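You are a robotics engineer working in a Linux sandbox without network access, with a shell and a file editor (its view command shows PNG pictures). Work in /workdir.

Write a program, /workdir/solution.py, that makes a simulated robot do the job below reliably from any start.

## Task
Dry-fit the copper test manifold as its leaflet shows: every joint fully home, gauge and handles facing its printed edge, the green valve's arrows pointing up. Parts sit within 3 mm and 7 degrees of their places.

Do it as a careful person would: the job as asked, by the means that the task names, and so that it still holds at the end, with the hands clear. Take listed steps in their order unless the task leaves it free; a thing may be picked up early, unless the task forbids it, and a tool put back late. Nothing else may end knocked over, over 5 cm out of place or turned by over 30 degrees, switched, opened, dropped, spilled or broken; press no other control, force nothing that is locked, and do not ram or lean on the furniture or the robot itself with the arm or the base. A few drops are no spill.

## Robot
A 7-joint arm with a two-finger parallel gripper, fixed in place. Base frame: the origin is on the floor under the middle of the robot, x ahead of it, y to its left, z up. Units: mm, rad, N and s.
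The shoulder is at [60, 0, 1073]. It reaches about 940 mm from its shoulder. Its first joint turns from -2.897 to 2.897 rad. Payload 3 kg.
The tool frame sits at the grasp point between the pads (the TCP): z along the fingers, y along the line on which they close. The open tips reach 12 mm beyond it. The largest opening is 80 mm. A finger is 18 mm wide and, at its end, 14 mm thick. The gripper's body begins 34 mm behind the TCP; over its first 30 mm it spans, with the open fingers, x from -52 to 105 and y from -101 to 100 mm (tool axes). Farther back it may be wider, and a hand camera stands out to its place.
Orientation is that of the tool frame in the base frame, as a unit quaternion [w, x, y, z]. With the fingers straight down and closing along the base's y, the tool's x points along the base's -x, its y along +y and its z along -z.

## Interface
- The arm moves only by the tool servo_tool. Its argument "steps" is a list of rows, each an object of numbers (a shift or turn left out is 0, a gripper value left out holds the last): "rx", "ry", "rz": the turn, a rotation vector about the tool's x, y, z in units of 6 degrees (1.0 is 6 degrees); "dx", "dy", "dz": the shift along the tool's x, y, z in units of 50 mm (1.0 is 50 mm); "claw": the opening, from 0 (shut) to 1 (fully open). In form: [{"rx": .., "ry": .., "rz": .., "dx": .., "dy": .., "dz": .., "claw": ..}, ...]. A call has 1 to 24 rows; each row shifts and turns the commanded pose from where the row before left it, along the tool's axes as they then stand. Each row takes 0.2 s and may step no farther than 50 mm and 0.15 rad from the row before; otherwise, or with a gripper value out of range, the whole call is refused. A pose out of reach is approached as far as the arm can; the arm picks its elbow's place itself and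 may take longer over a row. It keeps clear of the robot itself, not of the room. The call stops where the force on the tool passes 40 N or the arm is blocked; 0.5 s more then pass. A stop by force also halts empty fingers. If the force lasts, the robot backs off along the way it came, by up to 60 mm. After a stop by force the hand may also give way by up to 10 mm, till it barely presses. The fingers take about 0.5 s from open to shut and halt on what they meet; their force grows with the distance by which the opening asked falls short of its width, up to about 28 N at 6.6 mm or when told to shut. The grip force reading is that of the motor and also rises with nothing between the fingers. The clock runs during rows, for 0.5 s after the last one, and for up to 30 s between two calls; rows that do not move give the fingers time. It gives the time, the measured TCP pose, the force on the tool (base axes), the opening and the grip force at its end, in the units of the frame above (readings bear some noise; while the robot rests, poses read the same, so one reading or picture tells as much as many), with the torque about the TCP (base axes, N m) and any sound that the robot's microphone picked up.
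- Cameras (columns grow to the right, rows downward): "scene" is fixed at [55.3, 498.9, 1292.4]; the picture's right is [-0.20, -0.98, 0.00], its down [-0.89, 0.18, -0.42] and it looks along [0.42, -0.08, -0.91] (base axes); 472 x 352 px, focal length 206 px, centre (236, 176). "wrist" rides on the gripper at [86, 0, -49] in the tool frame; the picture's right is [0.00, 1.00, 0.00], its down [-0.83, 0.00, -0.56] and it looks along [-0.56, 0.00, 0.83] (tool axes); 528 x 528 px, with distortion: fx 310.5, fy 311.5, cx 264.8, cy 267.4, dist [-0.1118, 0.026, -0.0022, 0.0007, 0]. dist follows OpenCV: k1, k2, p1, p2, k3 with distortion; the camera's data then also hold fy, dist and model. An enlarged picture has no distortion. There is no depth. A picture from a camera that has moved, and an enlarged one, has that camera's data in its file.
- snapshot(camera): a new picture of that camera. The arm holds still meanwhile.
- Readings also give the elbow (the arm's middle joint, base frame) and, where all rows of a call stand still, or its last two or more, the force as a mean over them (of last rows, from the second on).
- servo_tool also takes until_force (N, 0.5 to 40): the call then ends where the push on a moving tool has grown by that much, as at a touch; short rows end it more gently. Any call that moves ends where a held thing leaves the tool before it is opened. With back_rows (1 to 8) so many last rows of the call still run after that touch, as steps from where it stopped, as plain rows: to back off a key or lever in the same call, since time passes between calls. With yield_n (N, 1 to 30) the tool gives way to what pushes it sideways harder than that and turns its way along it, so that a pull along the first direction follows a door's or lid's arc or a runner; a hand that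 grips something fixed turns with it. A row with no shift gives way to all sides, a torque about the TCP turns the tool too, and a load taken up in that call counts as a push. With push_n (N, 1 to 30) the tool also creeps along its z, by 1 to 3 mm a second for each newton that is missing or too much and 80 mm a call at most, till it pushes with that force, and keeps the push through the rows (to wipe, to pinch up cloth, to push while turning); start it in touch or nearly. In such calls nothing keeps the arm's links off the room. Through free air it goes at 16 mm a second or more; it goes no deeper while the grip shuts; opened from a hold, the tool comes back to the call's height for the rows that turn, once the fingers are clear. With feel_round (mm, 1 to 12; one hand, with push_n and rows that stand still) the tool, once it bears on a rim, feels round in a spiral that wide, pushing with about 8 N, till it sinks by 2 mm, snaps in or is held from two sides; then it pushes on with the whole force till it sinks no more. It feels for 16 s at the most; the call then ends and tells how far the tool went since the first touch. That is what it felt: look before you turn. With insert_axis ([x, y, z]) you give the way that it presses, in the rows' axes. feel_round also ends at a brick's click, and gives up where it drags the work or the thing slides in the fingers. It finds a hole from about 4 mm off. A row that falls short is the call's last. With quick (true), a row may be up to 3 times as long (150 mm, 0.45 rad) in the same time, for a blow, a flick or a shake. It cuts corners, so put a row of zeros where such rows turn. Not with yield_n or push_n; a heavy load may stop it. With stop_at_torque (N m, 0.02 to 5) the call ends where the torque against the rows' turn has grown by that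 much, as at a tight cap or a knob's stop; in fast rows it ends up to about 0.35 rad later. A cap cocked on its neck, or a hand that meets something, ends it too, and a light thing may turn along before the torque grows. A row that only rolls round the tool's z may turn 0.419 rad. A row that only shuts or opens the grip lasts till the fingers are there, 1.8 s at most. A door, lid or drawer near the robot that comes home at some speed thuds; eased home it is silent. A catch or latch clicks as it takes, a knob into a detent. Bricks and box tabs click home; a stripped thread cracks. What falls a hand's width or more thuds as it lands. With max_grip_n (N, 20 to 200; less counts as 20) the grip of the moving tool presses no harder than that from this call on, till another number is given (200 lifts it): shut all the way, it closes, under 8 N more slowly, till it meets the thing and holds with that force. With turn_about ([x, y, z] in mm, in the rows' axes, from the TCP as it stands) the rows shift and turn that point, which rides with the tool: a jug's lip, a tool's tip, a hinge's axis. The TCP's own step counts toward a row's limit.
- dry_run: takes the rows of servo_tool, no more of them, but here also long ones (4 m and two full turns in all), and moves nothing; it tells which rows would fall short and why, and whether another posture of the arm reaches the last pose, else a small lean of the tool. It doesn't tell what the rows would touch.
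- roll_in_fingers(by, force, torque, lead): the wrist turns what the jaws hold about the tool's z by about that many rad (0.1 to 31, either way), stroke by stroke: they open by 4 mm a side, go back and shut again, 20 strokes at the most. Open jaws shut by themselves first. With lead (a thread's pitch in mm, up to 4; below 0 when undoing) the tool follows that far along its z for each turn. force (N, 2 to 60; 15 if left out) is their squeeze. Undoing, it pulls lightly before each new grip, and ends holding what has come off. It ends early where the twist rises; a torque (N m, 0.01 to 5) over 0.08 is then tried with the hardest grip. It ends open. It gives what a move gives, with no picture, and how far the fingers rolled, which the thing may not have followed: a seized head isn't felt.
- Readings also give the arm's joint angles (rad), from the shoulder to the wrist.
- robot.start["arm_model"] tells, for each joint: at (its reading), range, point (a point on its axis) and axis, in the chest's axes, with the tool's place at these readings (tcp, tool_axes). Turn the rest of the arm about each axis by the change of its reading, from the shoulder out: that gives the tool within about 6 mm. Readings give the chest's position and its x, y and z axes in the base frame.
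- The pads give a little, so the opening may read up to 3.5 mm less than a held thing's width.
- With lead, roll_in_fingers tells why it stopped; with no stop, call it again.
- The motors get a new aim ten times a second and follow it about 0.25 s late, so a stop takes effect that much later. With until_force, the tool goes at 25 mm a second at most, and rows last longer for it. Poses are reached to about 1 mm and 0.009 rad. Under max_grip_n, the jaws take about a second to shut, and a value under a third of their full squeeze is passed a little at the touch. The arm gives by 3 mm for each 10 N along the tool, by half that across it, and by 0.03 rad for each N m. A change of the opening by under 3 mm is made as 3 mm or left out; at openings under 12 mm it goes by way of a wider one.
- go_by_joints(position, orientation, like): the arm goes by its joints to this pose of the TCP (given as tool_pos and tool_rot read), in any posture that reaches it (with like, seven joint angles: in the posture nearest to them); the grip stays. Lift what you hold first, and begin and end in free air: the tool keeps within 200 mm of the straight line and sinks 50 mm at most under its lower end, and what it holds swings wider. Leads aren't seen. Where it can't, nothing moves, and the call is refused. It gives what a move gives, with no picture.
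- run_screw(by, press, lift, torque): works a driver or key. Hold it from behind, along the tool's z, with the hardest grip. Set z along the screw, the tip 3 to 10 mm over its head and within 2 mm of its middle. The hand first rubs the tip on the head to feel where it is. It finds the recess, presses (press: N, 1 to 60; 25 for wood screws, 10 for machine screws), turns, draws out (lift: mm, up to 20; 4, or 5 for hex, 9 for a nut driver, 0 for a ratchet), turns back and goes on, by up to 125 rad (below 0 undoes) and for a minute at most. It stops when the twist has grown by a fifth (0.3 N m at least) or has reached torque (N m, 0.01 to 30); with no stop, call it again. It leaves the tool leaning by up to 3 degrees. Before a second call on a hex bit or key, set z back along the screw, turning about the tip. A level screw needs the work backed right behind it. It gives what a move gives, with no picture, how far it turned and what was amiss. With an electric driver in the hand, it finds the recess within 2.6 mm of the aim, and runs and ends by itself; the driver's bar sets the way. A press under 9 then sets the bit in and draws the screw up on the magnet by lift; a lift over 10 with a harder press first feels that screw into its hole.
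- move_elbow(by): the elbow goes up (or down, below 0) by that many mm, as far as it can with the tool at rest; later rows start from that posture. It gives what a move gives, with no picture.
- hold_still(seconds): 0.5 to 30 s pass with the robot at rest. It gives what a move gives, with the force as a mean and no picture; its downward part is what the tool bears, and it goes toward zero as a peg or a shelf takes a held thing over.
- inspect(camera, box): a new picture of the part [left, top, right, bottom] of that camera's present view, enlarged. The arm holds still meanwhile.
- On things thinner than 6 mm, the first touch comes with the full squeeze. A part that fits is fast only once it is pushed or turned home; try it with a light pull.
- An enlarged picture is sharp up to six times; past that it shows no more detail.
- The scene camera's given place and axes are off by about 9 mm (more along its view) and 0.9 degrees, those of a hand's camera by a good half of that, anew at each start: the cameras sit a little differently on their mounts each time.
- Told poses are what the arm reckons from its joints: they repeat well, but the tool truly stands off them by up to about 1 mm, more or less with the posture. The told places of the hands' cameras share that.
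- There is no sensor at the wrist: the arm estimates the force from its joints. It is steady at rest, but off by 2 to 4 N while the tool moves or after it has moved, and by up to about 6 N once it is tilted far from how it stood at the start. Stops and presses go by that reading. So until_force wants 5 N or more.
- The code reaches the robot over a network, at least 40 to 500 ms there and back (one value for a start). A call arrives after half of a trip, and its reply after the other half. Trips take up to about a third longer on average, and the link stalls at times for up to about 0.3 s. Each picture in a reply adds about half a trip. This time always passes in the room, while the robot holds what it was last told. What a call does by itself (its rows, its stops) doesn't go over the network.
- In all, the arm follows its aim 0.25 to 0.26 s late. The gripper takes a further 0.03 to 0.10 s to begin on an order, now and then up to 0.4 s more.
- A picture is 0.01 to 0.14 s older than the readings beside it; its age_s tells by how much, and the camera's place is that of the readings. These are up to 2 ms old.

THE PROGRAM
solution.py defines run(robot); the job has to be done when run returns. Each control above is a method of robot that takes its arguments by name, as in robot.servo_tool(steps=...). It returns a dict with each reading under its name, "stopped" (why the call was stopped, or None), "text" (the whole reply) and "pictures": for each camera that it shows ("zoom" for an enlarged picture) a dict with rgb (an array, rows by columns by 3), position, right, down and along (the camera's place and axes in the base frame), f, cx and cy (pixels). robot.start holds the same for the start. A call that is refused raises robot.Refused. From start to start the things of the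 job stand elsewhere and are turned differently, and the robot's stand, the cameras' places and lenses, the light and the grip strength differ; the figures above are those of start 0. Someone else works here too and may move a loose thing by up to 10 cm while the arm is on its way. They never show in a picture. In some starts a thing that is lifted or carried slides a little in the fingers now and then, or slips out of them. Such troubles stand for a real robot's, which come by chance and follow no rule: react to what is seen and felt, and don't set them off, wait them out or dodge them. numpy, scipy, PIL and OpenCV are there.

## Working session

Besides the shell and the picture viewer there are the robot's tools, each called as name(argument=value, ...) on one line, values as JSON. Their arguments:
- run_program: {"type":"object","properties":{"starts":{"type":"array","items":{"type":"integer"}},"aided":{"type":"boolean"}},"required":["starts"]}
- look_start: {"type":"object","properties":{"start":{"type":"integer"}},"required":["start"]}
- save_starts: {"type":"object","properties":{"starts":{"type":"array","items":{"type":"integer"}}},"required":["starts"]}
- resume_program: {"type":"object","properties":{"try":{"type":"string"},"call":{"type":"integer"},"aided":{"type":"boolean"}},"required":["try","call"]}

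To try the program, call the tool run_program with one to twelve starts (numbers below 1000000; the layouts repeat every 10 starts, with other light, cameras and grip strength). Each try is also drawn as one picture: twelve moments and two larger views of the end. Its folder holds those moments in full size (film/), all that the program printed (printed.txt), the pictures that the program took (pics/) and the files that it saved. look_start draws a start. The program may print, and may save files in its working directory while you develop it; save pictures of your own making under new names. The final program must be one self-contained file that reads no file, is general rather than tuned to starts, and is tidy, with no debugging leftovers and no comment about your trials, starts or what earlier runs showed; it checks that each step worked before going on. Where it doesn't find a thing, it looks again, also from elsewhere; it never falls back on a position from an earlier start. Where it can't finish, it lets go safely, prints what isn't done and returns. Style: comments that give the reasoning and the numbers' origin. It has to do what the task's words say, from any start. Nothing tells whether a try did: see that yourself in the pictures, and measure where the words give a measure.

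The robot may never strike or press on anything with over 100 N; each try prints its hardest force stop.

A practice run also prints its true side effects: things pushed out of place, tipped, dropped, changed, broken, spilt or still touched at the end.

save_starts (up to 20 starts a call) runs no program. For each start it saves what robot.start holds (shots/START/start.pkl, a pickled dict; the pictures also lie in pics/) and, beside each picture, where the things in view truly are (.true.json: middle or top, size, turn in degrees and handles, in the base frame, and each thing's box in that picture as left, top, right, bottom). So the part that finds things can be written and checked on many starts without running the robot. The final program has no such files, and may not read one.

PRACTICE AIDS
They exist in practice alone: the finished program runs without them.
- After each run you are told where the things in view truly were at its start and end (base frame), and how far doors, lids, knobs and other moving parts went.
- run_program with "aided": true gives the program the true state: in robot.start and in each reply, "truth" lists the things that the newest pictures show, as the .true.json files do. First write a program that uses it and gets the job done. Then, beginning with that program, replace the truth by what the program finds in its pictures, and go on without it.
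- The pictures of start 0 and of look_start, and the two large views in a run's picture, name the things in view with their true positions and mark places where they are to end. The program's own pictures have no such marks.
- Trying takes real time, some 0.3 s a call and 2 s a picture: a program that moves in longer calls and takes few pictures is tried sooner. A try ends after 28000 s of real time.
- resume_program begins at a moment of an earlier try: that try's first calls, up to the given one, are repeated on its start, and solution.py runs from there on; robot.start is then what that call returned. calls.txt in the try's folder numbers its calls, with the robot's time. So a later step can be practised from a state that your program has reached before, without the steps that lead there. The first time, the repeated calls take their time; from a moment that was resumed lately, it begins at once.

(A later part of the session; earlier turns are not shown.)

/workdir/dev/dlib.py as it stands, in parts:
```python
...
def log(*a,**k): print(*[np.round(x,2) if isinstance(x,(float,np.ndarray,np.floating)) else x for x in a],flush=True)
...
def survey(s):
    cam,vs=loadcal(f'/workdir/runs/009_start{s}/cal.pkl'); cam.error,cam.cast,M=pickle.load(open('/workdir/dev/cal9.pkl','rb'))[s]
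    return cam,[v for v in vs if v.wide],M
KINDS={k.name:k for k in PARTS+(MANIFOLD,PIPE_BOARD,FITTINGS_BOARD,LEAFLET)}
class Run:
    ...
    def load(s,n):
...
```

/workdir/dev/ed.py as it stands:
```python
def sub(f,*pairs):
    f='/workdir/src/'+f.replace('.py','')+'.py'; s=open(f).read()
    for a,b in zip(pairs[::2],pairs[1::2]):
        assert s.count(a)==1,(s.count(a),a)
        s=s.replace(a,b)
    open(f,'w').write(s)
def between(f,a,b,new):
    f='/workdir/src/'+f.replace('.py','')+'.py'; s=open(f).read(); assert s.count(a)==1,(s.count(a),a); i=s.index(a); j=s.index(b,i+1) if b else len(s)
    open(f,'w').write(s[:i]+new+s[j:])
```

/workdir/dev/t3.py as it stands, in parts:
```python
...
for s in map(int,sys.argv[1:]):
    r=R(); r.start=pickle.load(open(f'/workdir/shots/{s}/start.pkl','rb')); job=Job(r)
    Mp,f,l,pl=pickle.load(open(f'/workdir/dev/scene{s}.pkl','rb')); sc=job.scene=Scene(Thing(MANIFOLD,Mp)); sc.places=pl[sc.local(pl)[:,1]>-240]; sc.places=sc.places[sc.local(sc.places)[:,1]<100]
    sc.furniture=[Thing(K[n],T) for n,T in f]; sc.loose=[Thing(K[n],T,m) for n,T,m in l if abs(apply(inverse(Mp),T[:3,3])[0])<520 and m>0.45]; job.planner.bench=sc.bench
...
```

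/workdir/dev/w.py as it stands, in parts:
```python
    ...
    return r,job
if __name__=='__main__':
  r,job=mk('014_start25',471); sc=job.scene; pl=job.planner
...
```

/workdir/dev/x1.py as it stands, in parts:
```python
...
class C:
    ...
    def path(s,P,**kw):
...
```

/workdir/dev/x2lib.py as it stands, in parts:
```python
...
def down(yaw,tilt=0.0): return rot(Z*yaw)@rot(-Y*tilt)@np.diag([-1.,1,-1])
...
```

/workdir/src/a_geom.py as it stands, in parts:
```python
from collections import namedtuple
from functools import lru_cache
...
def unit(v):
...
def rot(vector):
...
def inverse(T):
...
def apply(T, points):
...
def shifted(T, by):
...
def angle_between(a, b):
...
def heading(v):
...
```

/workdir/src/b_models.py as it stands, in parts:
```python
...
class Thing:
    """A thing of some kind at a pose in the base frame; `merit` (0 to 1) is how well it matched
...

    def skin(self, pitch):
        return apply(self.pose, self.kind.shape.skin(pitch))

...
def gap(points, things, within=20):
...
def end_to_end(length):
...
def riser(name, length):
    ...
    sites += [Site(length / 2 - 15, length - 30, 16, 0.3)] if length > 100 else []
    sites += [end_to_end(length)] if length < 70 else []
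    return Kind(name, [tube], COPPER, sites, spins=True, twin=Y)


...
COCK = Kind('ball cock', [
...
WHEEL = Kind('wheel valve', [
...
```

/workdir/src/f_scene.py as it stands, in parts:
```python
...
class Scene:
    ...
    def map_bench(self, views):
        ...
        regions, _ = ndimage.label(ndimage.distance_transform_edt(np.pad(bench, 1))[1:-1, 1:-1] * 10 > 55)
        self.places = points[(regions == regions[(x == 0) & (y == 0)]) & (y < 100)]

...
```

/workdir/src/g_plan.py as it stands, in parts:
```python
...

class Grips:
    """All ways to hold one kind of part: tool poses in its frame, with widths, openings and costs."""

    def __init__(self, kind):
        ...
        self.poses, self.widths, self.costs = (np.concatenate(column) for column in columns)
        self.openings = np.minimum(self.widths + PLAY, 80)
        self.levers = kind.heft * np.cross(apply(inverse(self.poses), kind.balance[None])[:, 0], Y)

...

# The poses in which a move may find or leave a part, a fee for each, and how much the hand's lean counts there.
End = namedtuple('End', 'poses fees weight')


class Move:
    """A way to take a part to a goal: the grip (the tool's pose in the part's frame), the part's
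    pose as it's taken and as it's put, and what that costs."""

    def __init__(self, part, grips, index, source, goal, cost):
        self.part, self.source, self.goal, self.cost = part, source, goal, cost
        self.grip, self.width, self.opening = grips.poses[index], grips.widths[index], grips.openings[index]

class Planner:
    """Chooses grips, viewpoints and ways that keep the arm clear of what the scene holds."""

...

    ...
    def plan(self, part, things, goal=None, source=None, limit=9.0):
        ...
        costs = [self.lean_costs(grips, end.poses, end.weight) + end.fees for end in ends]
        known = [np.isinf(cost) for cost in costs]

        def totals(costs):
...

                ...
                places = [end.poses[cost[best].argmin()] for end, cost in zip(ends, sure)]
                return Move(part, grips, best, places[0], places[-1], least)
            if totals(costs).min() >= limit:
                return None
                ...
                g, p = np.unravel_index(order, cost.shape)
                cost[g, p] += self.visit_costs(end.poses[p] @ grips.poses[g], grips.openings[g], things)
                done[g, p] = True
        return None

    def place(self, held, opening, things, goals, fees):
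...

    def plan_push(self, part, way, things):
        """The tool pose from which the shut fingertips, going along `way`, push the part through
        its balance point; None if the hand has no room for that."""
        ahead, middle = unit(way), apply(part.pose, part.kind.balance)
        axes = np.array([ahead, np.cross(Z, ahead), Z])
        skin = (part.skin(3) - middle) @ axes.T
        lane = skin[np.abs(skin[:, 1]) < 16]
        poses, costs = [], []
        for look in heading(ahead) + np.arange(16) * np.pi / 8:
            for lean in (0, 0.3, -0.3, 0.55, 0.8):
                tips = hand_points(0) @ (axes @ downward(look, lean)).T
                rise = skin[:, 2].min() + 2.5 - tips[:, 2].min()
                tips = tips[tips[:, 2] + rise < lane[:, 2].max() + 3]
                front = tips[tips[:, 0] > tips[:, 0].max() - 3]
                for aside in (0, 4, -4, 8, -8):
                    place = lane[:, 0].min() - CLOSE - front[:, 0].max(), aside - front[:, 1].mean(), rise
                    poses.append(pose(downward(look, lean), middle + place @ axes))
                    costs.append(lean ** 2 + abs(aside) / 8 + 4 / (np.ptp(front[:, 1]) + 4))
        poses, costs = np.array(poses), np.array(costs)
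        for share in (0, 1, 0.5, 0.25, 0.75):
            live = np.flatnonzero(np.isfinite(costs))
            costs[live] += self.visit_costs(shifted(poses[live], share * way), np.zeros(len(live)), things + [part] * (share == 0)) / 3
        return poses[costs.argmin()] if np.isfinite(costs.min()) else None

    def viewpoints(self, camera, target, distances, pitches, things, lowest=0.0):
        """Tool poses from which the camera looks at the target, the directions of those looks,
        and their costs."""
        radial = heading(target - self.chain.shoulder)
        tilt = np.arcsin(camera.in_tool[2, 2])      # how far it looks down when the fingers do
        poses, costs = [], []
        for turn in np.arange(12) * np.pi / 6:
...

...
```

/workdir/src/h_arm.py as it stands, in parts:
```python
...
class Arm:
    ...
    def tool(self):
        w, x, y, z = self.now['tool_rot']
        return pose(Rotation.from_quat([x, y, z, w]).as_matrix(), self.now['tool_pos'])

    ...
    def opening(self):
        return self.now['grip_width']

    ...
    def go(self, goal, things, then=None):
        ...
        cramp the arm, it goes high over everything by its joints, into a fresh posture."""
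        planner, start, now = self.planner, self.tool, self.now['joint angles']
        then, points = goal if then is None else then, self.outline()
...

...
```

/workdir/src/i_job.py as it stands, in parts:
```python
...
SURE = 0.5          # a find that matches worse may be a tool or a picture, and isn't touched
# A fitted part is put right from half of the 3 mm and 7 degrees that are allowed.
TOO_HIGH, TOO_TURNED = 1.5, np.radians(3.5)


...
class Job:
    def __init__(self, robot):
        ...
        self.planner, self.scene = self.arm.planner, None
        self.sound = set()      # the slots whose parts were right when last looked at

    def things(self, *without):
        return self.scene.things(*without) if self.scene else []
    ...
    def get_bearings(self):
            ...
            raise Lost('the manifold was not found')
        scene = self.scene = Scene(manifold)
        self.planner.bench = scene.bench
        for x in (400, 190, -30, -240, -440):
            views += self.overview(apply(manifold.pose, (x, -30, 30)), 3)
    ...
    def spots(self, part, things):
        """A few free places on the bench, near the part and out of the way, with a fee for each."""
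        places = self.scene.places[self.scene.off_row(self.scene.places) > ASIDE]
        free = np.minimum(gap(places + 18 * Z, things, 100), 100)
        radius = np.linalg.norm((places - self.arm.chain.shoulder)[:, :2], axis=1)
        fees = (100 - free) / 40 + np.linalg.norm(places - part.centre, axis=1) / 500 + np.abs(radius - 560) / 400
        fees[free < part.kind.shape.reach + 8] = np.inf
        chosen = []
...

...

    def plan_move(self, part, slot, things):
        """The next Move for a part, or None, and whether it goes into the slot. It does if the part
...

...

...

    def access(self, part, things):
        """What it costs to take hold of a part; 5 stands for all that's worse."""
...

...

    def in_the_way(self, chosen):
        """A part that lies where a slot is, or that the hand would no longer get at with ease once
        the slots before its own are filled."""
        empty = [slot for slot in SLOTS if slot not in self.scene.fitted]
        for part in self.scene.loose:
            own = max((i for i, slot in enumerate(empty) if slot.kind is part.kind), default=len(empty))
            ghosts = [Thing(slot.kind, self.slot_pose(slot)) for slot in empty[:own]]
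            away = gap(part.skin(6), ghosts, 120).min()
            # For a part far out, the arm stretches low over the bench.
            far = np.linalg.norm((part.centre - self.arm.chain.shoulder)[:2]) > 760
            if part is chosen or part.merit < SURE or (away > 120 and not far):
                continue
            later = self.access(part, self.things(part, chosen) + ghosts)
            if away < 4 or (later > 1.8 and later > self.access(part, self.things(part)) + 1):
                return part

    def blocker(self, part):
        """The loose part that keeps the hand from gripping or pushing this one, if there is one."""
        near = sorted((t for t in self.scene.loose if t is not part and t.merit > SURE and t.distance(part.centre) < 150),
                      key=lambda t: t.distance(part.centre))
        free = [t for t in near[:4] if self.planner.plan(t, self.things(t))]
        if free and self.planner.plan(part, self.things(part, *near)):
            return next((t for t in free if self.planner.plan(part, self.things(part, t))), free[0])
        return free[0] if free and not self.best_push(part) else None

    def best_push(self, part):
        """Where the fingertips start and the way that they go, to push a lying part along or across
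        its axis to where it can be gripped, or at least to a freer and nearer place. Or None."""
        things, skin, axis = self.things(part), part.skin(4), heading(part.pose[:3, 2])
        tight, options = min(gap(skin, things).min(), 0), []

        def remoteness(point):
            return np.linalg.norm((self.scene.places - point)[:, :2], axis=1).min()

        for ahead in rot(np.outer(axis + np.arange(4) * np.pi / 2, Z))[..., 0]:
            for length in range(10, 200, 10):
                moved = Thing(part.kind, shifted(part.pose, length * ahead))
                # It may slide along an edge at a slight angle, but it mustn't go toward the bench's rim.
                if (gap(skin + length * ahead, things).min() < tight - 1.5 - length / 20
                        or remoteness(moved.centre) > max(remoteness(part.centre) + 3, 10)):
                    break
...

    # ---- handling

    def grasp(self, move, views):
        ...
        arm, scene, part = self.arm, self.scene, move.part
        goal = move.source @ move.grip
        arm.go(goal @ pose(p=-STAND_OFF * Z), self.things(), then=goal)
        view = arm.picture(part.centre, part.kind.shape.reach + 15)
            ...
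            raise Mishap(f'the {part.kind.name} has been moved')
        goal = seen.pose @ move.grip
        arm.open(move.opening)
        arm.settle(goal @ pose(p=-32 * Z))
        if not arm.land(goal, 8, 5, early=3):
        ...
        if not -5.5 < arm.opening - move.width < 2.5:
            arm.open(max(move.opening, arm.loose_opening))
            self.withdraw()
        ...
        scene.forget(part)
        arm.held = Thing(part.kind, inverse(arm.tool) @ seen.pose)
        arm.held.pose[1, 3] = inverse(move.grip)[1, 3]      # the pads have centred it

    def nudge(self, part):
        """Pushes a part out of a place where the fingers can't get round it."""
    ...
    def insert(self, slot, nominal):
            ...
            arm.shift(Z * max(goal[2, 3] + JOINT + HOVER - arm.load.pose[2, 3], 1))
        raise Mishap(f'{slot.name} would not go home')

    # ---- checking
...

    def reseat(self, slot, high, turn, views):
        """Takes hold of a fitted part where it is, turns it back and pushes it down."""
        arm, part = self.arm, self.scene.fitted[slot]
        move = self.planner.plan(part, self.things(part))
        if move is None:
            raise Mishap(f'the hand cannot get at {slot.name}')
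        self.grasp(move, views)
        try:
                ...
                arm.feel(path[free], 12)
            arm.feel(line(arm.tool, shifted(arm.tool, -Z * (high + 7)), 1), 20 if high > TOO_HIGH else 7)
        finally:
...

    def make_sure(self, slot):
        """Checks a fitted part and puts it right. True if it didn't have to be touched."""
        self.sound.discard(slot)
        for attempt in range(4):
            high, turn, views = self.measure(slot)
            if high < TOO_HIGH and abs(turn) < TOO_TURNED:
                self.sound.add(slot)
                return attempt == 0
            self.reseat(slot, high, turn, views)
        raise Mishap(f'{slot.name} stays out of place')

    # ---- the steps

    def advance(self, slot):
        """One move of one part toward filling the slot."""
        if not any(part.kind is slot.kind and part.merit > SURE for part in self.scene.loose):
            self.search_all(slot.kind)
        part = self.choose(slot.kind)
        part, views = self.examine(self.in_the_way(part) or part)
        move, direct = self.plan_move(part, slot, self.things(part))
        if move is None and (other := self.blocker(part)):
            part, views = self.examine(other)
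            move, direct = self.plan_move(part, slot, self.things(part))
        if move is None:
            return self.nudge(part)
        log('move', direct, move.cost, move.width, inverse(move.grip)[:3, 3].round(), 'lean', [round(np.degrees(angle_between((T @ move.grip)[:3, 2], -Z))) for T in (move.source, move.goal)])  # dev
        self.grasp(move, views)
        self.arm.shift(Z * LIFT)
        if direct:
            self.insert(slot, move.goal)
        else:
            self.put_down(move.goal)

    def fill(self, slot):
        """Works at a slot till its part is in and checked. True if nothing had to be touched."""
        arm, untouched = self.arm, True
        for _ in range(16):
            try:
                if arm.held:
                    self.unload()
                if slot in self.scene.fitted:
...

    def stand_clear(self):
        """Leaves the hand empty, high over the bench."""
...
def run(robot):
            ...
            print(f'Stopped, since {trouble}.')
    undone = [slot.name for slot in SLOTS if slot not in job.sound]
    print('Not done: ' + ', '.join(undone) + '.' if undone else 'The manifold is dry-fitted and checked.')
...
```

```bash
cd /workdir; sed -n '/^class Scene/,/def find_furniture/p;/def rested/,$p' src/f_scene.py; sed -n '/^class Slot/,/^def fingers/p' src/b_models.py; sed -n '/^def shifted/,/^def /p;/^def downward/,/^def /p' src/*.py
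```

```text
class Scene:
    """What is known of the bench: the manifold, the furniture round it, and the parts."""

    def __init__(self, manifold):
        self.manifold, self.furniture, self.loose, self.fitted = manifold, [], [], {}
        self.places = np.zeros((0, 3))      # points of the bench top, well inside its edges

    @property
    def bench(self):
        return self.manifold.pose[2, 3]

    def things(self, *without):
        things = [self.manifold, *self.furniture, *self.fitted.values(), *self.loose]
        return [thing for thing in things if thing not in without]

    def forget(self, part):
        self.loose = [thing for thing in self.loose if thing is not part]
        self.fitted = {slot: thing for slot, thing in self.fitted.items() if thing is not part}

    def wanted(self, kind):
        return sum(slot.kind is kind and slot not in self.fitted for slot in SLOTS)

    def local(self, points):
        return apply(inverse(self.manifold.pose), points)

    def off_row(self, points):
        """The level distance from the row of sockets."""
        x, y = np.moveaxis(self.local(points), -1, 0)[:2]
        return np.hypot(np.maximum(np.abs(x) - SOCKETS[-1], 0), y)

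    def find_furniture(self, views):
    def rested(self, part, views, known):
        """A part that is seen about on the bench is really on it; that fixes its distance better
        than two views do. It may still lie on something thin, or dip into a seam."""
        clearance = part.skin(3)[:, 2].min() - self.bench
        if abs(clearance) > 4:
            return part
        snapped = polish(Thing(part.kind, shifted(part.pose, -Z * clearance)), views, known, RESTING, (2, 1))
        return snapped if snapped.merit > 0.9 * part.merit else part

    def identify(self, seed, colour, views):
        """The part that best explains the colour at the seed, or None if none fits."""
        kinds, known = [kind for kind in MARKS[colour] if self.wanted(kind)], self.things()
        views = sorted((v for v in views if v.sees(seed)), key=lambda v: -v.scale(seed))[:6]
        radius = max(kind.shape.reach for kind in kinds) * 1.6 + 10
        sheets = [Evidence(view.around(seed, radius, 0.9), known) for view in views]
        if len(views) < 2 or np.mean([sample(s.gain[colour], s.view.project(seed + 3 * CUBE)).max() for s in sheets]) < 0.15:
            return None
        # The leaflet bears nothing, though it shows pictures of pipes.
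        near = [t for t in known if t.distance(seed) < radius and t.kind is not LEAFLET]

        def unrest(kind, poses):
            """A part doesn't reach into other things, nor float, nor is it a second skin of one."""
            points = apply(poses, kind.probes)
            gaps = gap(points, near)
            least = np.minimum(gaps, points[..., 2] - self.bench).min(1)
            return (60 * np.maximum(-2.5 - least, 0) + 12 * np.clip(least - 3, 0, 30)
                    + 900 * ramp((gaps < 1).mean(1), 0.55, 0.8))

        options = []
        for kind in kinds:
            # Parts mostly stand or lie level, so most of the guesses do.
            level = rot(np.outer(RANDOM.integers(4, size=300), X) * np.pi / 2) @ rot(
                np.outer(RANDOM.integers(4, size=300), Z) * np.pi / 2)
            turns = np.vstack([any_heading(300) @ kind.standing, any_heading(300) @ level,
                               Rotation.random(400, random_state=RANDOM).as_matrix()])
            options.append((kind, *search(kind, sheets, guesses_at(kind, colour, [seed], turns), unrest)))
        best = max(score for *_, score in options)
        if best < 60:
            return None
        # Turned end for end or back to front a part covers nearly the same pixels, and so do the
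        # small brass parts among each other; fine edges have to decide between these.
        options = [(kind, T) for kind, T, score in options if score > 0.75 * best]
        options += [(kind, search(kind, sheets, (T @ kind.flip(axis))[None], unrest, keep=1)[0]) for kind, T in options
                    for axis in {TAIL: [X], SILENCER: [X], GAUGE: [Z], BEND: [X]}.get(kind, [])]
        things = [polish(Thing(kind, T), views, known, FREE, (2, 1)) for kind, T in options]
        scores = [np.mean([s.score(t.kind, t.pose[None], 0.8) for s in sheets]) - unrest(t.kind, t.pose[None])[0] for t in things]
        thing = self.rested(things[np.argmax([score * t.merit for score, t in zip(scores, things)])], views, known)
        seen, right = np.sum([sheet.tally(thing) for sheet in sheets], 0)
        thing.note = [(t.kind.name[:5], round(s), round(t.merit, 2)) for s, t in zip(scores, things)], round(seen, 1), round(right / max(seen, .8), 2)  # dev
        thing.merit *= min(right / max(seen, 0.8) / 0.7, 1) * min(max(scores) / 150, 1)
        return thing if thing.merit > 0.4 else None

    def shows(self, thing, views, instead_of=None):
        """How much of the thing the views should show, and what share of that has its colour."""
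        reach = thing.kind.shape.reach
        views = [view.around(thing.centre, reach + 5, 0.9) for view in views if view.sees(thing.centre)]
        seen, right = sum((Evidence(view, self.things(thing, instead_of)).tally(thing) for view in views), np.zeros(2))
        return seen, right / max(seen, 1e-3)

    def review(self, views, middle, size):
        """Brings the loose parts up to date in a box of this size, square to the manifold. Each
        find explains its pixels away, so that nothing is counted twice. Gives the new finds."""
        for thing in list(self.loose):
            seen, right = self.shows(thing, views)
            if seen > 0.8 and right < 0.4:
                log('gone', thing.kind.name, self.local(thing.centre), seen, right)  # dev
                self.loose.remove(thing)
        frame, finds, tried = self.manifold.pose, [], []
        low, high = (self.local(middle) + side * np.array(size) / 2 for side in (-1, 1))
        low[2] = max(low[2], 6)
        for _ in range(2):
            sheets = [Evidence(view.resized(min(0.6, 0.7 / view.scale(middle))), self.things()) for view in views]
            before = len(finds)
            for colour, field in zip(MARKS, volume(sheets, list(MARKS), frame, low, high, 4)):
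                for _, seed in peaks(field, frame, low, 4, 0.1)[:40] if any(map(self.wanted, MARKS[colour])) else []:
                    if gap(seed, self.things()) < 4 or any(
                            c == colour and np.linalg.norm(seed - p) < 20 for c, p in tried):
                        continue
                    found = self.identify(seed, colour, views)
                    if found:
                        finds.append(found)
                        self.loose.append(found)
                    else:
                        tried.append((colour, seed))
            if len(finds) == before:
                break
        return finds
class Slot:
    """A place in the assembly. It stands on other slots, or on a socket given by its number."""

    def __init__(self, kind, *on):
        self.kind, self.below = kind, [slot for slot in on if isinstance(slot, Slot)]
        self.columns = [slot.columns[0] for slot in self.below] or list(on)
        # The sockets' mouths are 60 mm above the bench.
        self.foot = max([slot.foot + slot.kind.height for slot in self.below], default=60) - JOINT
        along = np.array([SOCKETS[column - 1] for column in self.columns])
        self.pose, self.joints = pose(p=(along.mean(), 0, self.foot)), along - along.mean()
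        self.name = f"the {kind.name} over socket {' and '.join(map(str, self.columns))}"


def leaflet_steps():
    """The slots in the leaflet's order. Within a step the low parts come first, so that the hand
    doesn't have to work beside a tall one."""
    r1, r5, r2, r3, r4 = Slot(SHORT, 1), Slot(SHORT, 5), Slot(MEDIUM, 2), Slot(MEDIUM, 3), Slot(LONG, 4)
    v1, v5, v2, v3 = Slot(COCK, r1), Slot(COCK, r5), Slot(WHEEL, r2), Slot(CHECK, r3)
    s1, s5, tail, s3 = Slot(SHORT, v1), Slot(SHORT, v5), Slot(TAIL, v2), Slot(SHORT, v3)
    return [r1, r5, r2, r3, r4, v1, v5, v2, v3, s1, s5, tail, s3,
            Slot(SILENCER, s5), Slot(GAUGE, s1), Slot(BEND, s3, r4)]


SLOTS = leaflet_steps()


def fingers(opening, pad=0.0):
def shifted(T, by):
    return pose(T[..., :3, :3], T[..., :3, 3] + by)


def frame_along(axis):
def downward(look, lean=0.0):
    """Fingers down with the camera looking toward the heading `look`; `lean` swings the
    fingertips that way."""
    return rot(Z * look) @ rot(-Y * lean) @ np.diag([-1.0, 1.0, -1.0])


class Chain:
    """The arm's kinematics from the model that the robot reports, for many postures at once."""

    def __init__(self, start):
        model = start['arm_model']
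        chest = pose(np.array(start['chest axes']).T, start['chest position'])
        self.at = np.array(model['at'])
        self.low, self.high = np.array(model['range']).T
        self.low[3] = max(self.low[3], 0.5)     # the controller never straightens the elbow further
        self.points = apply(chest, model['point'])
        self.axes = unit(np.array(model['axis']) @ chest[:3, :3].T)
        self.tool = chest @ pose(Rotation.from_matrix(np.array(model['tool_axes']).T).as_matrix(),
                                 model['tcp'])
        self.shoulder = self.points[0]
        self.bones = np.linalg.norm(self.points[[0, 5]] - self.points[3], axis=1)
        self.wrist = apply(inverse(self.tool), self.points[5])

    def forward(self, q):
        """The tool's pose, and a point on each joint's axis with that axis."""
        T, points, axes = np.tile(np.eye(4), (len(q), 1, 1)), [], []
        for point, axis, turn in zip(self.points, self.axes, (q - self.at).T):
            points.append(T[:, :3, :3] @ point + T[:, :3, 3])
            axes.append(T[:, :3, :3] @ axis)
            R = rot(np.outer(turn, axis))
            T = T @ pose(R, point - R @ point)
        return T @ self.tool, np.stack(points, 1), np.stack(axes, 1)

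    def room(self, q):
        """How far the nearest joint is from its end. The elbow's last 0.2 rad add only 5 mm of
        reach, less than the model may be off, so they don't count."""
        return np.minimum(q - self.low - 0.2 * (np.arange(7) == 3), self.high - q).min(-1)

    def most_room(self, places, fingers):
        """The elbow's room at best, with the TCP at these places and the fingers in these directions.
        The wrist may be anywhere on a circle round the hand."""
        offset = places + self.wrist[2] * fingers - self.shoulder
        along = np.sum(offset * fingers, -1)
        aside = np.sqrt(np.maximum(np.sum(offset ** 2, -1) - along ** 2, 0)) - np.hypot(*self.wrist[:2])
        bend = np.arccos(np.clip((along ** 2 + aside ** 2 - self.bones @ self.bones) / (2 * self.bones.prod()), -1, 1))
        return bend - 0.23      # the arm is straight at 0.47

    def solve(self, q, goals, rounds, tidy=0.0):
        """Damped least squares from q toward the goals. With `tidy` the spare freedom keeps the
        elbow up and the joints off their ends. Gives the postures and what is left over (mm,
        a turn counting as its arc at 300 mm)."""
        for i in range(rounds + 1):
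            T, points, axes = self.forward(q)
            miss = np.hstack([goals[:, :3, 3] - T[:, :3, 3],
                              300 * rotvec(goals[:, :3, :3] @ np.swapaxes(T[:, :3, :3], 1, 2))])
            left = np.linalg.norm(miss, axis=1)
            if i == rounds:
                return q, left
            Jt = np.concatenate([np.cross(axes, T[:, None, :3, 3] - points), 300 * axes], 2)
            J = np.swapaxes(Jt, 1, 2)
            undo = Jt @ np.linalg.inv(J @ Jt + np.eye(6) * (25 + 0.02 * left[:, None, None] ** 2))
            wish = np.maximum(self.low + 0.6 - q, 0) - np.maximum(q - self.high + 0.6, 0)
            wish[:, 2] -= 0.4 * q[:, 2]
            wish *= tidy * (i < rounds - 3)
            step = wish + (undo @ (miss[..., None] - J @ wish[..., None]))[..., 0]
            q = np.clip(q + step / np.maximum(np.abs(step).max(1, keepdims=True) / 0.5, 1), self.low, self.high)

    def ease(self, q):
        """A posture's room up to 0.5, less something for an elbow far to the side, and for a wrist
        that is turned over or bent back past straight: from there the fingers can't be set upright."""
        elbow = np.abs(q[..., 2])
        wrist = np.maximum(np.abs(q[..., 4]) - 1.7, 0) + np.maximum(0.1 - q[..., 5], 0)
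        return np.minimum(self.room(q), 0.5) - 0.04 * elbow - 0.3 * np.maximum(elbow - 0.9, 0) - 0.8 * wrist

    def postures(self, goals):
        """Three elbow-up postures for each tool pose, the easiest first, and their ease, which
        is -1 where the pose is out of reach."""
        q = np.tile([0, 0.3, 0, 2.0, 0, 0.8, 0], (len(goals), 3, 1))
        q[..., 0] = heading((goals[:, :3, 3] - 200 * goals[:, :3, 2] - self.shoulder).T)[:, None]
        q[..., 4] = 0, 1.2, -1.2
        q[..., 6] = np.clip(-self.roll(goals)[:, None] - 0.7 * q[..., 4], self.low[6], self.high[6])
        q, left = self.solve(q.reshape(-1, 7), goals.repeat(3, 0), 22, tidy=0.6)
        ease = np.where((left < 1) & (self.room(q) > 0.08), self.ease(q), -1)
        order = np.argsort(-ease.reshape(-1, 3), 1) + 3 * np.arange(len(goals))[:, None]
        return q[order], ease[order]

    def polar(self, T):
        """A tool pose as azimuth, radius and height about the shoulder, its lean (two numbers,
        along and across the radius) and its roll. The roll is wrapped opposite the middle of the
        last joint's range, so that going straight between such numbers never winds the wrist up."""
        offset = T[..., :3, 3] - self.shoulder
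        azimuth = np.arctan2(offset[..., 1], offset[..., 0])
        R = rot(-azimuth[..., None] * Z) @ T[..., :3, :3]
        lean = unit(np.cross(-Z, R[..., 2])) * angle_between(-Z, R[..., 2])[..., None]
        upright = rot(-lean) @ R
        middle = -(self.low[6] + self.high[6]) / 2
        roll = middle + wrap(np.arctan2(-upright[..., 1, 0], -upright[..., 0, 0]) - middle)
        return np.stack([azimuth, np.hypot(offset[..., 0], offset[..., 1]), T[..., 2, 3],
                         lean[..., 0], lean[..., 1], roll], -1)

    def roll(self, T):
        return self.polar(T)[..., 5]

    def cartesian(self, numbers):
        azimuth, radius, height, u, v, roll = numbers.T
        R = (rot(np.outer(azimuth, Z)) @ rot(np.column_stack([u, v, 0 * u])) @ rot(np.outer(roll, Z))
             @ downward(0))
        return pose(R, np.column_stack([self.shoulder[0] + radius * np.cos(azimuth),
                                        self.shoulder[1] + radius * np.sin(azimuth), height]))

    def arc(self, a, b, pitch=25.0):
        """Poses from a to b, going round the robot rather than past it."""
        a, b = self.polar(a), self.polar(b)
        span = np.abs(b - a) * [max(a[1], b[1]), 1, 1, 200, 200, 200]
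        n = int(np.ceil(max(np.linalg.norm(span[:3]), np.linalg.norm(span[3:]), 1) / pitch))
        return self.cartesian(a + np.outer(np.linspace(0, 1, n + 1), b - a))

    def follow(self, q, path):
        """The postures along a path if the joints move as little as they can; None if it fails."""
        postures, q = [], np.array([q], float)
        for goal in path:
            q, left = self.solve(q, goal[None], 3)
            if left[0] > 3:
                return None
            postures.append(q[0])
        return np.array(postures)


def line(a, b, pitch=25.0):
```

```bash
cd /workdir; export OMP_NUM_THREADS=1 OPENBLAS_NUM_THREADS=1; mkdir -p dev/bak; cp -r src dev/bak/src_015; cat > dev/e1.py <<'E'
from ed import *
sub('b_models',"sites += [end_to_end(length)] if length < 70 else []","sites += [end_to_end(length)] if length < 80 else []")
sub('f_scene','''        self.places = np.zeros((0, 3))      # points of the bench top, well inside its edges
''','''        self.sound = set()                  # the slots whose parts were right when last looked at
        self.places = np.zeros((0, 3))      # points of the bench top, well inside its edges
''','''if thing is not part}
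''','''if thing is not part}
        self.sound &= set(self.fitted)
''',"points[(regions == regions[(x == 0) & (y == 0)]) & (y < 100)]","points[regions == regions[(x == 0) & (y == 0)]]")
sub('g_plan','''        self.openings = np.minimum(self.widths + PLAY, 80)
''','',"with widths, openings and costs","with widths and costs",
'''class Grips:''','''def opening_for(width, skew):
    """How far the fingers (18 mm wide) open for a part that lies askew between them."""
    return np.minimum(width / np.cos(skew) + 18 * np.tan(abs(skew)) + PLAY, 80)


def skewed(T, skew):
    return pose(rot(Z * skew) @ T[..., :3, :3], T[..., :3, 3])


class Grips:''')
between('g_plan','# The poses in which a move may find','class Planner:','''# The poses in which a move may find or leave a part, a fee for each, and how much the hand's lean
# counts there. A lying part may also be taken askew: the closing pads turn it square to themselves.
End = namedtuple('End', 'poses fees weight skew', defaults=[0.0])

# A way to take a part to a goal. `grip` is the tool's pose in the part's frame; `source` and
# `goal` are the part's poses as it's taken and as it's put.
Move = namedtuple('Move', 'part grip width skew source goal cost')


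''')
sub('g_plan','''        known = [np.isinf(cost) for cost in costs]
''','''        if ends[0].skew:
            costs[0][grips.widths >= 50] = np.inf       # taken by its ends, it would jam instead
        known = [np.isinf(cost) for cost in costs]
''','''                return Move(part, grips, best, places[0], places[-1], least)
''','''                return Move(part, grips.poses[best], grips.widths[best], ends[0].skew, places[0], places[-1], least)
''','''                cost[g, p] += self.visit_costs(end.poses[p] @ grips.poses[g], grips.openings[g], things)
                done[g, p] = True
        return None
''','''                cost[g, p] += self.visit_costs(skewed(end.poses[p] @ grips.poses[g], end.skew),
                                               opening_for(grips.widths[g], end.skew), things + [part] * bool(end.skew))
                done[g, p] = True
        return None

    def take(self, part, things, limit=9.0):
        """A good way to take hold of a part, askew if need be, or None."""
        best = None
        for skew in (0, 0.35, -0.35, 0.7, -0.7):
            source = End(alike(part), 3 * abs(skew), 0.5, skew)
            best = self.plan(part, things, source=source, limit=best.cost if best else limit) or best
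            if best and best.cost < 4:
                break
        return best
''')
between('g_plan','    def plan_push(self','    def viewpoints','''    def plan_push(self, part, way, things):
        """The tool pose from which the shut fingertips, going along `way`, push the part through
        about its balance point; None if the hand or the part has no room for that."""
        ahead, middle, skin = unit(way), apply(part.pose, part.kind.balance), part.skin(3)
        # It may slide along an edge at a slight angle.
        lengths = np.arange(0, np.linalg.norm(way), 10)
        room = gap(skin + lengths[:, None, None] * ahead, things).min(1)
        if (room < min(room[0], 0) - 1.5 - lengths / 15).any():
            return None
        axes = np.array([ahead, np.cross(Z, ahead), Z])
        skin = (skin - middle) @ axes.T
        lane = skin[np.abs(skin[:, 1]) < 16]
        leans = RANDOM.normal(0, 0.3, (500, 3)) * (X + Y)
        poses, costs = [], []
        for lean, R in zip(leans, rot(leans) @ any_heading(500) @ downward(0)):
            tips = hand_points(0) @ (axes @ R).T
            rise = skin[:, 2].min() + 2.5 - tips[:, 2].min()
            tips = tips[tips[:, 2] + rise < lane[:, 2].max() + 3]
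            front, aside = tips[tips[:, 0] > tips[:, 0].max() - 3], RANDOM.uniform(-7, 7)
            place = lane[:, 0].min() - CLOSE - front[:, 0].max(), aside - front[:, 1].mean(), rise
            poses.append(pose(R, middle + place @ axes))
            costs.append(lean @ lean + abs(aside) / 8 + 4 / (np.ptp(front[:, 1]) + 4))
        poses, costs = np.array(poses), np.array(costs)
        for share in np.linspace(0, 1, len(lengths) // 3 + 2):
            live = np.flatnonzero(np.isfinite(costs))
            visits = self.visit_costs(shifted(poses[live], share * way), np.zeros(len(live)), things + [part] * (share == 0))
            costs[live] += visits / 3
        return poses[costs.argmin()] if np.isfinite(costs.min()) else None

''')

sub('i_job','''        self.sound = set()      # the slots whose parts were right when last looked at
''','''        self.touched = False    # whether the hand has touched anything since the last inspection
''','''        places = self.scene.places[self.scene.off_row(self.scene.places) > ASIDE]
''','''        scene = self.scene
        places = scene.places[(scene.off_row(scene.places) > ASIDE) & (scene.local(scene.places)[:, 1] < 100)]
''','''        fees[free < part.kind''','''        # The hand has to lean to raise a lying part, and needs room for that.
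        fees += 3 * ramp(gap(places, [t for t in scene.loose if t.lies and t in things], 220), 220, 120)
        fees[free < part.kind''')
sub('b_models','''    def skin(self, pitch):
        return apply(self.pose''','''    @property
    def lies(self):
        return abs(self.pose[2, 2]) < 0.7

    def skin(self, pitch):
        return apply(self.pose''')
between('i_job','    def plan_move(self','    def access(','''    def plan_move(self, part, slot=None):
        """The next Move for a part, or None, and whether it goes into the slot. It does if the part
        is of that kind and one grip serves both ends at ease; else the part is put where it can be
        gripped better, standing if it can be. Each such stop on the bench costs 2."""
        kind, things, plan, options = part.kind, self.things(part), self.planner.plan, [(np.inf, None, False)]
        hold = self.planner.take(part, things)
        if hold is None:
            return None, False

        def least():
            return min(option[0] for option in options)

        here = End(alike(part), 0.0, 0.5, hold.skew)
        ends = [(self.resting_places(part, things, [kind.standing]), 2)]
        if slot and kind is slot.kind:
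            ends.insert(0, (End(self.slot_pose(slot) @ equivalents(kind, flips=kind is BEND), 0.0, 1.0), 0))
        for end, toll in ends:
            if least() > 4 and (move := plan(part, things, end, here)):
                options.append((move.cost + toll, move, toll == 0))
        # Else it's first laid where it can be raised from; that place is found from the far end.
        for rests in [kind.lying] + ([] if kind.spins else [[part.pose[:3, :3]]]):
            for end, toll in ends[::-1]:
                if least() > 6.5 and (later := plan(part, things, end, self.resting_places(part, things, rests))):
                    if move := plan(part, things, End(later.source @ equivalents(kind), 0.0, 0.5), here):
                        options.append((move.cost + 1 + (later.cost + toll) / 2 + 3, move, False))
        # As a last resort, any other place and face may do better than this one.
        for rests in (kind.lying, alike(part)[:1, :3, :3]):
            if least() == np.inf and (move := plan(part, things, self.resting_places(part, things, rests, 2), here, 14)):
                options.append((move.cost, move, False))
        return min(options, key=lambda option: option[0])[1:]

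''')
between('i_job','    def in_the_way(self','    # ---- handling','''    def in_the_way(self, chosen):
        """A part that lies where a slot is, or that the hand would no longer get at with ease once
        the slots before its own are filled."""
        empty = [slot for slot in SLOTS if slot not in self.scene.fitted]
        for part in self.scene.loose:
            own = max((i for i, slot in enumerate(empty) if slot.kind is part.kind), default=len(empty))
            ghosts = [Thing(slot.kind, self.slot_pose(slot)) for slot in empty[:own]]
            away = gap(part.skin(6), ghosts, 220).min()
            # For a part far out, the arm stretches low over the bench.
            far = np.linalg.norm((part.centre - self.arm.chain.shoulder)[:2]) > 760
            if part is chosen or part.merit < SURE or (away > (220 if part.lies else 120) and not far):
                continue
            later = self.access(part, self.things(part, chosen) + ghosts)
            if away < 4 or (later > 1.8 and later > self.access(part, self.things(part)) + 1):
                return part
            if later == 5 and part.lies and self.access(part, self.things(*self.scene.loose) + ghosts) == 5:
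                return part

    def blocker(self, part, works):
        """The next part to take away so that something `works` among the things that are left, or
        None. All other parts are thought away, and put back one by one as long as it still works:
        first the fitted ones, from the bottom up."""
        fitted = self.scene.fitted
        below = {fitted[slot]: [fitted.get(other) for other in slot.below] for slot in SLOTS if slot in fitted}
        gone = [*below, *(t for t in self.scene.loose if t is not part and t.merit > SURE)]
        if works(self.things(part, *gone)) is None:
            return None
        for thing in list(gone):
            rest = [t for t in gone if t is not thing]
            if not set(below.get(thing, ())) & set(gone) and works(self.things(part, *rest)) is not None:
                gone = rest
        tops = [t for t in gone[::-1] if not any(t in lower for lower in below.values())]
        return next((t for t in tops if self.planner.take(t, self.things(t))), None)

    def pushes(self, part):
        """Ways for the fingertips to push a lying part along its axis, a little off that, or across
        it, the best first: to where it can be gripped, or at least to a freer and nearer place."""
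        fixed, options = [self.scene.manifold, *self.scene.furniture], []

        def remoteness(point):
            return np.linalg.norm((self.scene.places - point)[:, :2], axis=1).min()

        turns = np.add.outer((0, np.pi), (0, 0.45, -0.45, np.pi / 2)) + heading(part.pose[:3, 2])
        for ahead in rot(np.outer(turns, Z))[..., 0]:
            for length in (25, 60, 110, 180):
                moved, way = Thing(part.kind, shifted(part.pose, length * ahead)), (length + CLOSE) * ahead
                # It mustn't go toward the bench's rim.
                if (remoteness(moved.centre) > max(remoteness(part.centre) + 3, 10)
                        or self.planner.plan_push(part, way, fixed) is None):
                    break
                hold = self.planner.take(moved, fixed, 6)
                options.append((length / 150 + np.linalg.norm(moved.centre - self.arm.chain.shoulder) / 100
                                + (hold.cost if hold else 7) + RANDOM.random(), way))
        return [way for _, way in sorted(options, key=lambda option: option[0])]

''')
sub('i_job','''        goal = move.source @ move.grip
        arm.go(''','''        goal = skewed(move.source @ move.grip, move.skew)
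        arm.go(''','''        goal = seen.pose @ move.grip
        arm.open(move.opening)
''','''        goal, opening = skewed(seen.pose @ move.grip, move.skew), opening_for(move.width, move.skew)
        self.touched = True
        arm.open(opening)
''','max(move.opening, arm.loose_opening)','max(opening, arm.loose_opening)',
'inverse(arm.tool) @ seen.pose)','inverse(arm.tool) @ goal @ inverse(move.grip))')
between('i_job','    def nudge(self','        log(','''    def nudge(self, part, start, way):
        """Pushes a part out of a place where the fingers can't get round it."""
        arm, self.touched = self.arm, True
''')
sub('i_job','''        raise Mishap(f'{slot.name} would not go home')
''','''        self.scene.sound -= set(slot.below)
        raise Mishap(f'{slot.name} would not go home')
''','''    def reseat(self, slot, high, turn, views):
        """Takes hold of a fitted part where it is, turns it back and pushes it down."""
        arm, part = self.arm, self.scene.fitted[slot]
        move = self.planner.plan(part, self.things(part))
        if move is None:
            raise Mishap(f'the hand cannot get at {slot.name}')
''','''    def reseat(self, slot, move, high, turn, views):
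        """Takes hold of a fitted part where it is, turns it back and pushes it down."""
        arm, part = self.arm, move.part
''')
between('i_job','    def make_sure(self','    def stand_clear','''    def make_sure(self, slot):
        """Checks a fitted part, and puts it right if the hand can."""
        for attempt in range(3):
            high, turn, views = self.measure(slot)
            part, fault = self.scene.fitted[slot], max(high / 3, abs(turn) / np.radians(7))
            # The fault is a share of what the task allows; half of that is worth a correction.
            if fault < 0.5 or attempt == 2 or not (move := self.planner.plan(part, self.things(part))):
                break
            self.reseat(slot, move, high, turn, views)
        if fault > 0.9:
            raise Mishap(f'{slot.name} stays out of place')
        self.scene.sound.add(slot)

    # ---- the steps

    def handle(self, move, views, slot=None):
        """Picks a part up and puts it into a slot, or else on the bench."""
        log('move', bool(slot), move.cost, move.width, move.skew, inverse(move.grip)[:3, 3].round(), 'lean', [round(np.degrees(angle_between((T @ move.grip)[:3, 2], -Z))) for T in (move.source, move.goal)])  # dev
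        self.grasp(move, views)
        self.arm.shift(Z * LIFT)
        if slot:
            self.insert(slot, move.goal)
        else:
            self.put_down(move.goal)

    def set_aside(self, part):
        """Takes a part out of the way, also one that is already fitted."""
        scene = self.scene
        slot = next((slot for slot, thing in scene.fitted.items() if thing is part), None)
        log('aside', part.kind.name, slot and slot.name)  # dev
        if slot:
            *_, views = self.measure(slot)
            part = scene.fitted[slot]
            scene.sound -= set(slot.below)
        else:
            part, views = self.examine(part)
        move, _ = self.plan_move(part)
        if move is None:
            raise Mishap(f'the hand cannot get at the {part.kind.name}')
        self.handle(move, views)

    def free(self, part):
        """One step toward getting at a part: another is taken away, or else it's pushed."""
        other = self.blocker(part, lambda things: self.planner.take(part, things, 6))
        for way in [] if other else self.pushes(part)[:6]:
            if (start := self.planner.plan_push(part, way, self.things(part))) is not None:
                return self.nudge(part, start, way)
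            if other := self.blocker(part, lambda things: self.planner.plan_push(part, way, things)):
                break
        if other is None:
            raise Mishap(f'the hand cannot get at the {part.kind.name}')
        self.set_aside(other)

    def advance(self, slot):
        """One move of one part toward filling the slot."""
        if not any(part.kind is slot.kind and part.merit > SURE for part in self.scene.loose):
            self.search_all(slot.kind)
        part = self.choose(slot.kind)
        part, views = self.examine(self.in_the_way(part) or part)
        move, direct = self.plan_move(part, slot)
        if move:
            self.handle(move, views, slot if direct else None)
        else:
            self.free(part)

    def step(self, slot):
        """One step toward having a slot filled and checked; what goes wrong is left to the next."""
        arm = self.arm
        try:
            if arm.held:
                self.unload()
            elif slot in self.scene.fitted:
                self.make_sure(slot)
            else:
                self.advance(slot)
        except Dropped as mishap:
            log('MISHAP', mishap)  # dev
            where = arm.load.centre
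            arm.open(80)
            self.search_near(where)
        except Mishap as mishap:
            log('MISHAP', mishap)  # dev

    def build(self):
        """Always works at the first slot that isn't filled and checked. Later work may turn a handle
        or lift a joint, so it ends with an inspection in which nothing has to be touched. The top
        parts' heights tell of all the joints below them."""
        telling = {s for s in SLOTS if not s.kind.spins or all(s not in other.below for other in SLOTS)}
        steps = Counter()
        while True:
            self.touched = False
            while slot := next((slot for slot in SLOTS if slot not in self.scene.sound), None):
                log('=====', slot.name, self.arm.now['t'])  # dev
                steps[slot] += 1
                if steps[slot] > 25:
                    raise Lost(f'{slot.name} could not be fitted')
                self.step(slot)
            if not self.touched:
                return
            log('===== inspection', self.arm.now['t'])  # dev
            self.scene.sound -= telling

''')
sub('i_job','''# A fitted part is put right from half of the 3 mm and 7 degrees that are allowed.
TOO_HIGH, TOO_TURNED = 1.5, np.radians(3.5)
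''','','20 if high > TOO_HIGH else 7','20 if high > 1 else 7','if slot not in job.sound]','if not job.scene or slot not in job.scene.sound]')
sub('a_geom','from collections import namedtuple','from collections import Counter, namedtuple')
E
cd dev; python e1.py; cd ..
cat > dev/cover.py <<'E'
# kinematic mock: random placements of one part, with the assembly built up to its slot
import sys; sys.path.insert(0,'/workdir/dev')
import dlib
from dlib import *
cv2.setNumThreads(1)
dlib.log=lambda *a:None; dlib.trace=lambda *a:None; dlib.polish=lambda thing,*a,**k:Thing(thing.kind,thing.pose,1.0); Scene.shows=lambda *a,**k:(0,0)
class Mock:
    class Refused(Exception): pass
    def __init__(s,start): s.start=start; s.ch=Chain(start); s.q=np.array(start['joint angles']); s.T=s.ch.forward(s.q[None])[0][0]; s.w=80.; s.width=0; s.n=0
    def reply(s,text=''):
        x,y,z,w=Rotation.from_matrix(s.T[:3,:3]).as_quat(); s.n+=1
        return {'tool_pos':s.T[:3,3].copy(),'tool_rot':[w,x,y,z],'grip_width':s.w,'joint angles':s.q,'stopped':None,'text':text,'force':[0,0,0],'t':0}
    def servo_tool(s,steps,**k):
        for r in steps:
            if 'claw' in r: s.w=max(r['claw']*80,s.width*(r['claw']==0))
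            T=s.T@pose(rot(np.radians(6)*np.array([r.get(a,0) for a in('rx','ry','rz')])),50*np.array([r.get(a,0) for a in('dx','dy','dz')]))
            q=s.ch.follow(s.q,[T,T])
            if q is None: return s.reply('out of reach')
            s.q,s.T=q[-1],T
        return s.reply()
    def go_by_joints(s,position,orientation,like):
        w,x,y,z=orientation; s.T=pose(Rotation.from_quat([x,y,z,w]).as_matrix(),position); s.q=np.array(like); return s.reply()
class MJ(Job):
    def examine(s,part):
        s.tour(part.centre,2,(240,320),(38,52,70),70,part); return part,[]
    def measure(s,slot): return 0,0,[]
    def check_load(s,*a): pass
    def handle(s,mv,views,slot=None):
        s.story.append(('F' if slot else 'a')+mv.part.kind.name[:4]+f'{mv.cost:.1f}/{mv.width:.0f}/'+(f's{mv.skew}/' if mv.skew else '')+'-'.join(str(round(np.degrees(angle_between((T @ mv.grip)[:3, 2], -Z)))) for T in (mv.source, mv.goal)))
        s.rb.width=mv.width; Job.handle(s,mv,views,slot)
    def nudge(s,part,start,way):
        s.rb.width=0; c=part.centre; Job.nudge(s,part,start,way); s.story.append('N'+str((s.scene.local(part.centre)-s.scene.local(c)).round()[:2]))
    def insert(s,slot,nominal):
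        s.carry(nominal,LIFT); s.arm.settle(nominal@inverse(s.arm.held.pose)); s.scene.fitted[slot]=Thing(slot.kind,nominal); s.withdraw()
    def put_down(s,goal):
        s.carry(goal,LIFT); s.arm.settle(goal@inverse(s.arm.held.pose)); s.scene.loose.append(s.arm.load); s.withdraw()
def rest_for(kind,mode,rng):
    if mode=='stand': return kind.standing
    if mode=='upside': return rot(X*np.pi)
    if kind is WHEEL: return [rot(X*0.17)@rot(Y*np.pi/2),rot(X*np.pi/2)][int(rng.random()<0.2)]
    if kind is COCK: return [rot(X*-0.25)@rot(Y*np.pi/2),rot(X*np.pi/2)][int(rng.random()<0.2)]
    if kind is GAUGE: return rot(X*np.pi/2*rng.choice([-1,1]))
    if kind is TAIL: return rot(X*np.radians(84))
    if kind is SILENCER: return rot(X*np.radians(99))
    return rot(X*np.pi/2)
def setup(seed,kind,mode):
    rng=np.random.default_rng(seed); s=10+seed%10
    rb=Mock(pickle.load(open(f'/workdir/shots/{s}/start.pkl','rb'))); job=MJ(rb); job.rb=rb; arm=job.arm; arm.picture=lambda *a:None
    Mp,f,l,pl=pickle.load(open(f'/workdir/dev/scene{s}.pkl','rb')); sc=job.scene=Scene(Thing(MANIFOLD,Mp))
    x,y=np.meshgrid(np.arange(-600,421,10),np.arange(-215,260,10)); sc.places=apply(Mp,np.dstack([x,y,0*x]).reshape(-1,3))
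    sc.furniture=[Thing(KINDS[n],T) for n,T in f]; job.planner.bench=sc.bench; arm.ceiling=sc.bench+340
    slots=[x for x in SLOTS if x.kind is kind]; slot=slots[rng.integers(len(slots))]
    R=rot(Z*rng.uniform(-np.pi,np.pi))@rest_for(kind,mode,rng)@rot(Z*0.13*kind.spins)
    leaf=[t for t in sc.furniture if t.kind is LEAFLET][0]
    while True:
        p=apply(Mp,(rng.uniform(-260,260),rng.uniform(-130,130),0) if mode=='near' else (rng.uniform(-470,460),rng.uniform(-245,130),0)); T=pose(R,p-R@kind.shape.centre)
        T[2,3]+=sc.bench-apply(T,kind.shape.skin(3))[:,2].min(); part=Thing(kind,T)
        if gap(part.skin(3),sc.things()).min()>1.5 and apply(inverse(leaf.pose),p)[1]<0: break
    if mode=='near' and kind in (SHORT,MEDIUM,LONG,CHECK):   # it rolls, and swings along what it meets
        side=rng.choice([-1,1])
        for _ in range(int(rng.uniform(0,100))):
            d=side*unit(np.cross(Z,part.pose[:3,2])); C=pose(p=part.centre)
            for turn in (0,1,-1):
                q=Thing(kind,shifted(C@pose(rot(Z*turn*2.2/kind.height))@inverse(C)@part.pose,d))
                if gap(q.skin(3),sc.things()).min()>0.2: part=q; break
    sc.loose=[part]; arm.now=rb.reply(); arm.shift(Z*60)
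    job.story=[sc.local(part.centre).round()[:2].astype(int).tolist(),round(np.degrees(heading((inverse(Mp)@part.pose)[:3,2])))%180]
    for x in SLOTS[:SLOTS.index(slot)]:
        if mode!='near' and len(sc.fitted)==0 and job.in_the_way(None) is part:
            job.story.append('early'); job.set_aside(part)
        sc.fitted[x]=Thing(x.kind,Mp@x.pose); sc.sound.add(x)
    return job,slot
def trial(seed,kind,mode):
    try: job,slot=setup(seed,kind,mode)
    except Mishap as e: return False,['early !'+str(e)]
    sc=job.scene; fails=0
    for k in range(60):
        s=next(s for s in SLOTS if s not in sc.fitted)
        try:
            if job.arm.held: job.unload()
            else: job.advance(s)
        except (Mishap,Lost) as e:
            job.story.append('!'+str(e)[:22]); fails+=1+('cannot' in str(e))
            if fails>3: break
        if slot in sc.fitted: job.stand_clear(); return True,job.story
    return False,job.story
if __name__=='__main__':
    n0,n1=map(int,sys.argv[1:3])
    for spec in sys.argv[3:]:
        name,mode=spec.split(':'); kind=[k for k in PARTS if name in k.name][0]; t=time.time(); ok=0; moves=0
        for seed in range(n0,n1):
            good,story=trial(seed,kind,mode); ok+=good; m=sum(isinstance(x,str) and x[0] in 'Fa' for x in story); moves+=m
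            if not good or m>2 or any(isinstance(x,str) and x[0] in '!N' for x in story): print('  ',seed,good,*story[:12],len(story),flush=True)
        print(spec,ok,'of',n1-n0,'moves',moves,round(time.time()-t),'s',flush=True)
E
(timeout 560 python dev/cover.py 0 20 short:near > /tmp/c1 2>&1 &) ; timeout 560 python dev/cover.py 0 12 medium:near > /tmp/c2 2>&1; sleep 5; cut -c1-260 /tmp/c1 /tmp/c2
```

```text
   0 True [210, 70] 52 ashor0.1/16/0-0 Fshor5.6/16/s0.7/0-90 Fshor0.1/16/0-0 5
Traceback (most recent call last):
  File "/workdir/dev/cover.py", line 92, in <module>
    good,story=trial(seed,kind,mode); ok+=good; m=sum(isinstance(x,str) and x[0] in 'Fa' for x in story); moves+=m
               ~~~~~^^^^^^^^^^^^^^^^
  File "/workdir/dev/cover.py", line 80, in trial
    if job.arm.held: job.unload()
                     ~~~~~~~~~~^^
  File "/workdir/src/i_job.py", line 348, in unload
    goals, fees, _ = self.resting_places(arm.load, things, [rest])
    ^^^^^^^^^^^^^^
ValueError: too many values to unpack (expected 3)
medium:near 12 of 12 moves 19 39 s
```

```bash
cd /workdir; export OMP_NUM_THREADS=1 OPENBLAS_NUM_THREADS=1; cat > dev/e1.py <<'E'
from ed import *
sub('i_job','goals, fees, _ = self','goals, fees, *_ = self','if slot and kind is slot.kind:','if slot and kind is slot.kind and not hold.skew:')
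E
cd dev; python e1.py; cd ..
(timeout 570 python dev/cover.py 0 40 short:near > /tmp/c1 2>&1 &) ; timeout 570 python dev/cover.py 0 20 medium:near long:near check:near tail:near > /tmp/c2 2>&1; sleep 5; cut -c1-260 /tmp/c1 /tmp/c2
```

```text
   0 True [210, 70] 52 ashor0.1/16/0-0 ashor2.4/16/s0.7/0-0 Fshor0.1/16/0-0 Fshor4.1/16/45-45 6
   2 True [106, -124] 107 ashor4.8/16/11-79 !no clear way was found Fshor0.5/16/11-11 5
   4 True [177, -53] 179 aball0.7/21/0-0 ashor4.5/50/11-4 Fball0.7/21/0-0 Fshor4.0/16/34-56 6
medium:near 20 of 20 moves 31 56 s
Traceback (most recent call last):
  File "/workdir/dev/cover.py", line 92, in <module>
    good,story=trial(seed,kind,mode); ok+=good; m=sum(isinstance(x,str) and x[0] in 'Fa' for x in story); moves+=m
               ~~~~~^^^^^^^^^^^^^^^^
  File "/workdir/dev/cover.py", line 81, in trial
    else: job.advance(s)
          ~~~~~~~~~~~^^^
  File "/workdir/src/i_job.py", line 529, in advance
    self.free(part)
    ~~~~~~~~~^^^^^^
  File "/workdir/src/i_job.py", line 510, in free
    for way in [] if other else self.pushes(part)[:6]:
                                ~~~~~~~~~~~^^^^^^
  File "/workdir/src/i_job.py", line 253, in pushes
    or self.planner.plan_push(part, way, fixed) is None):
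       ~~~~~~~~~~~~~~~~~~~~~~^^^^^^^^^^^^^^^^^^
  File "/workdir/src/g_plan.py", line 239, in plan_push
    visits = self.visit_costs(shifted(poses[live], share * way), np.zeros(len(live)), things + [part] * (share == 0))
                                                                                               ~~~~~~~^~~~~~~~~~~~~~
TypeError: can't multiply sequence by non-int of type 'numpy.bool'
```

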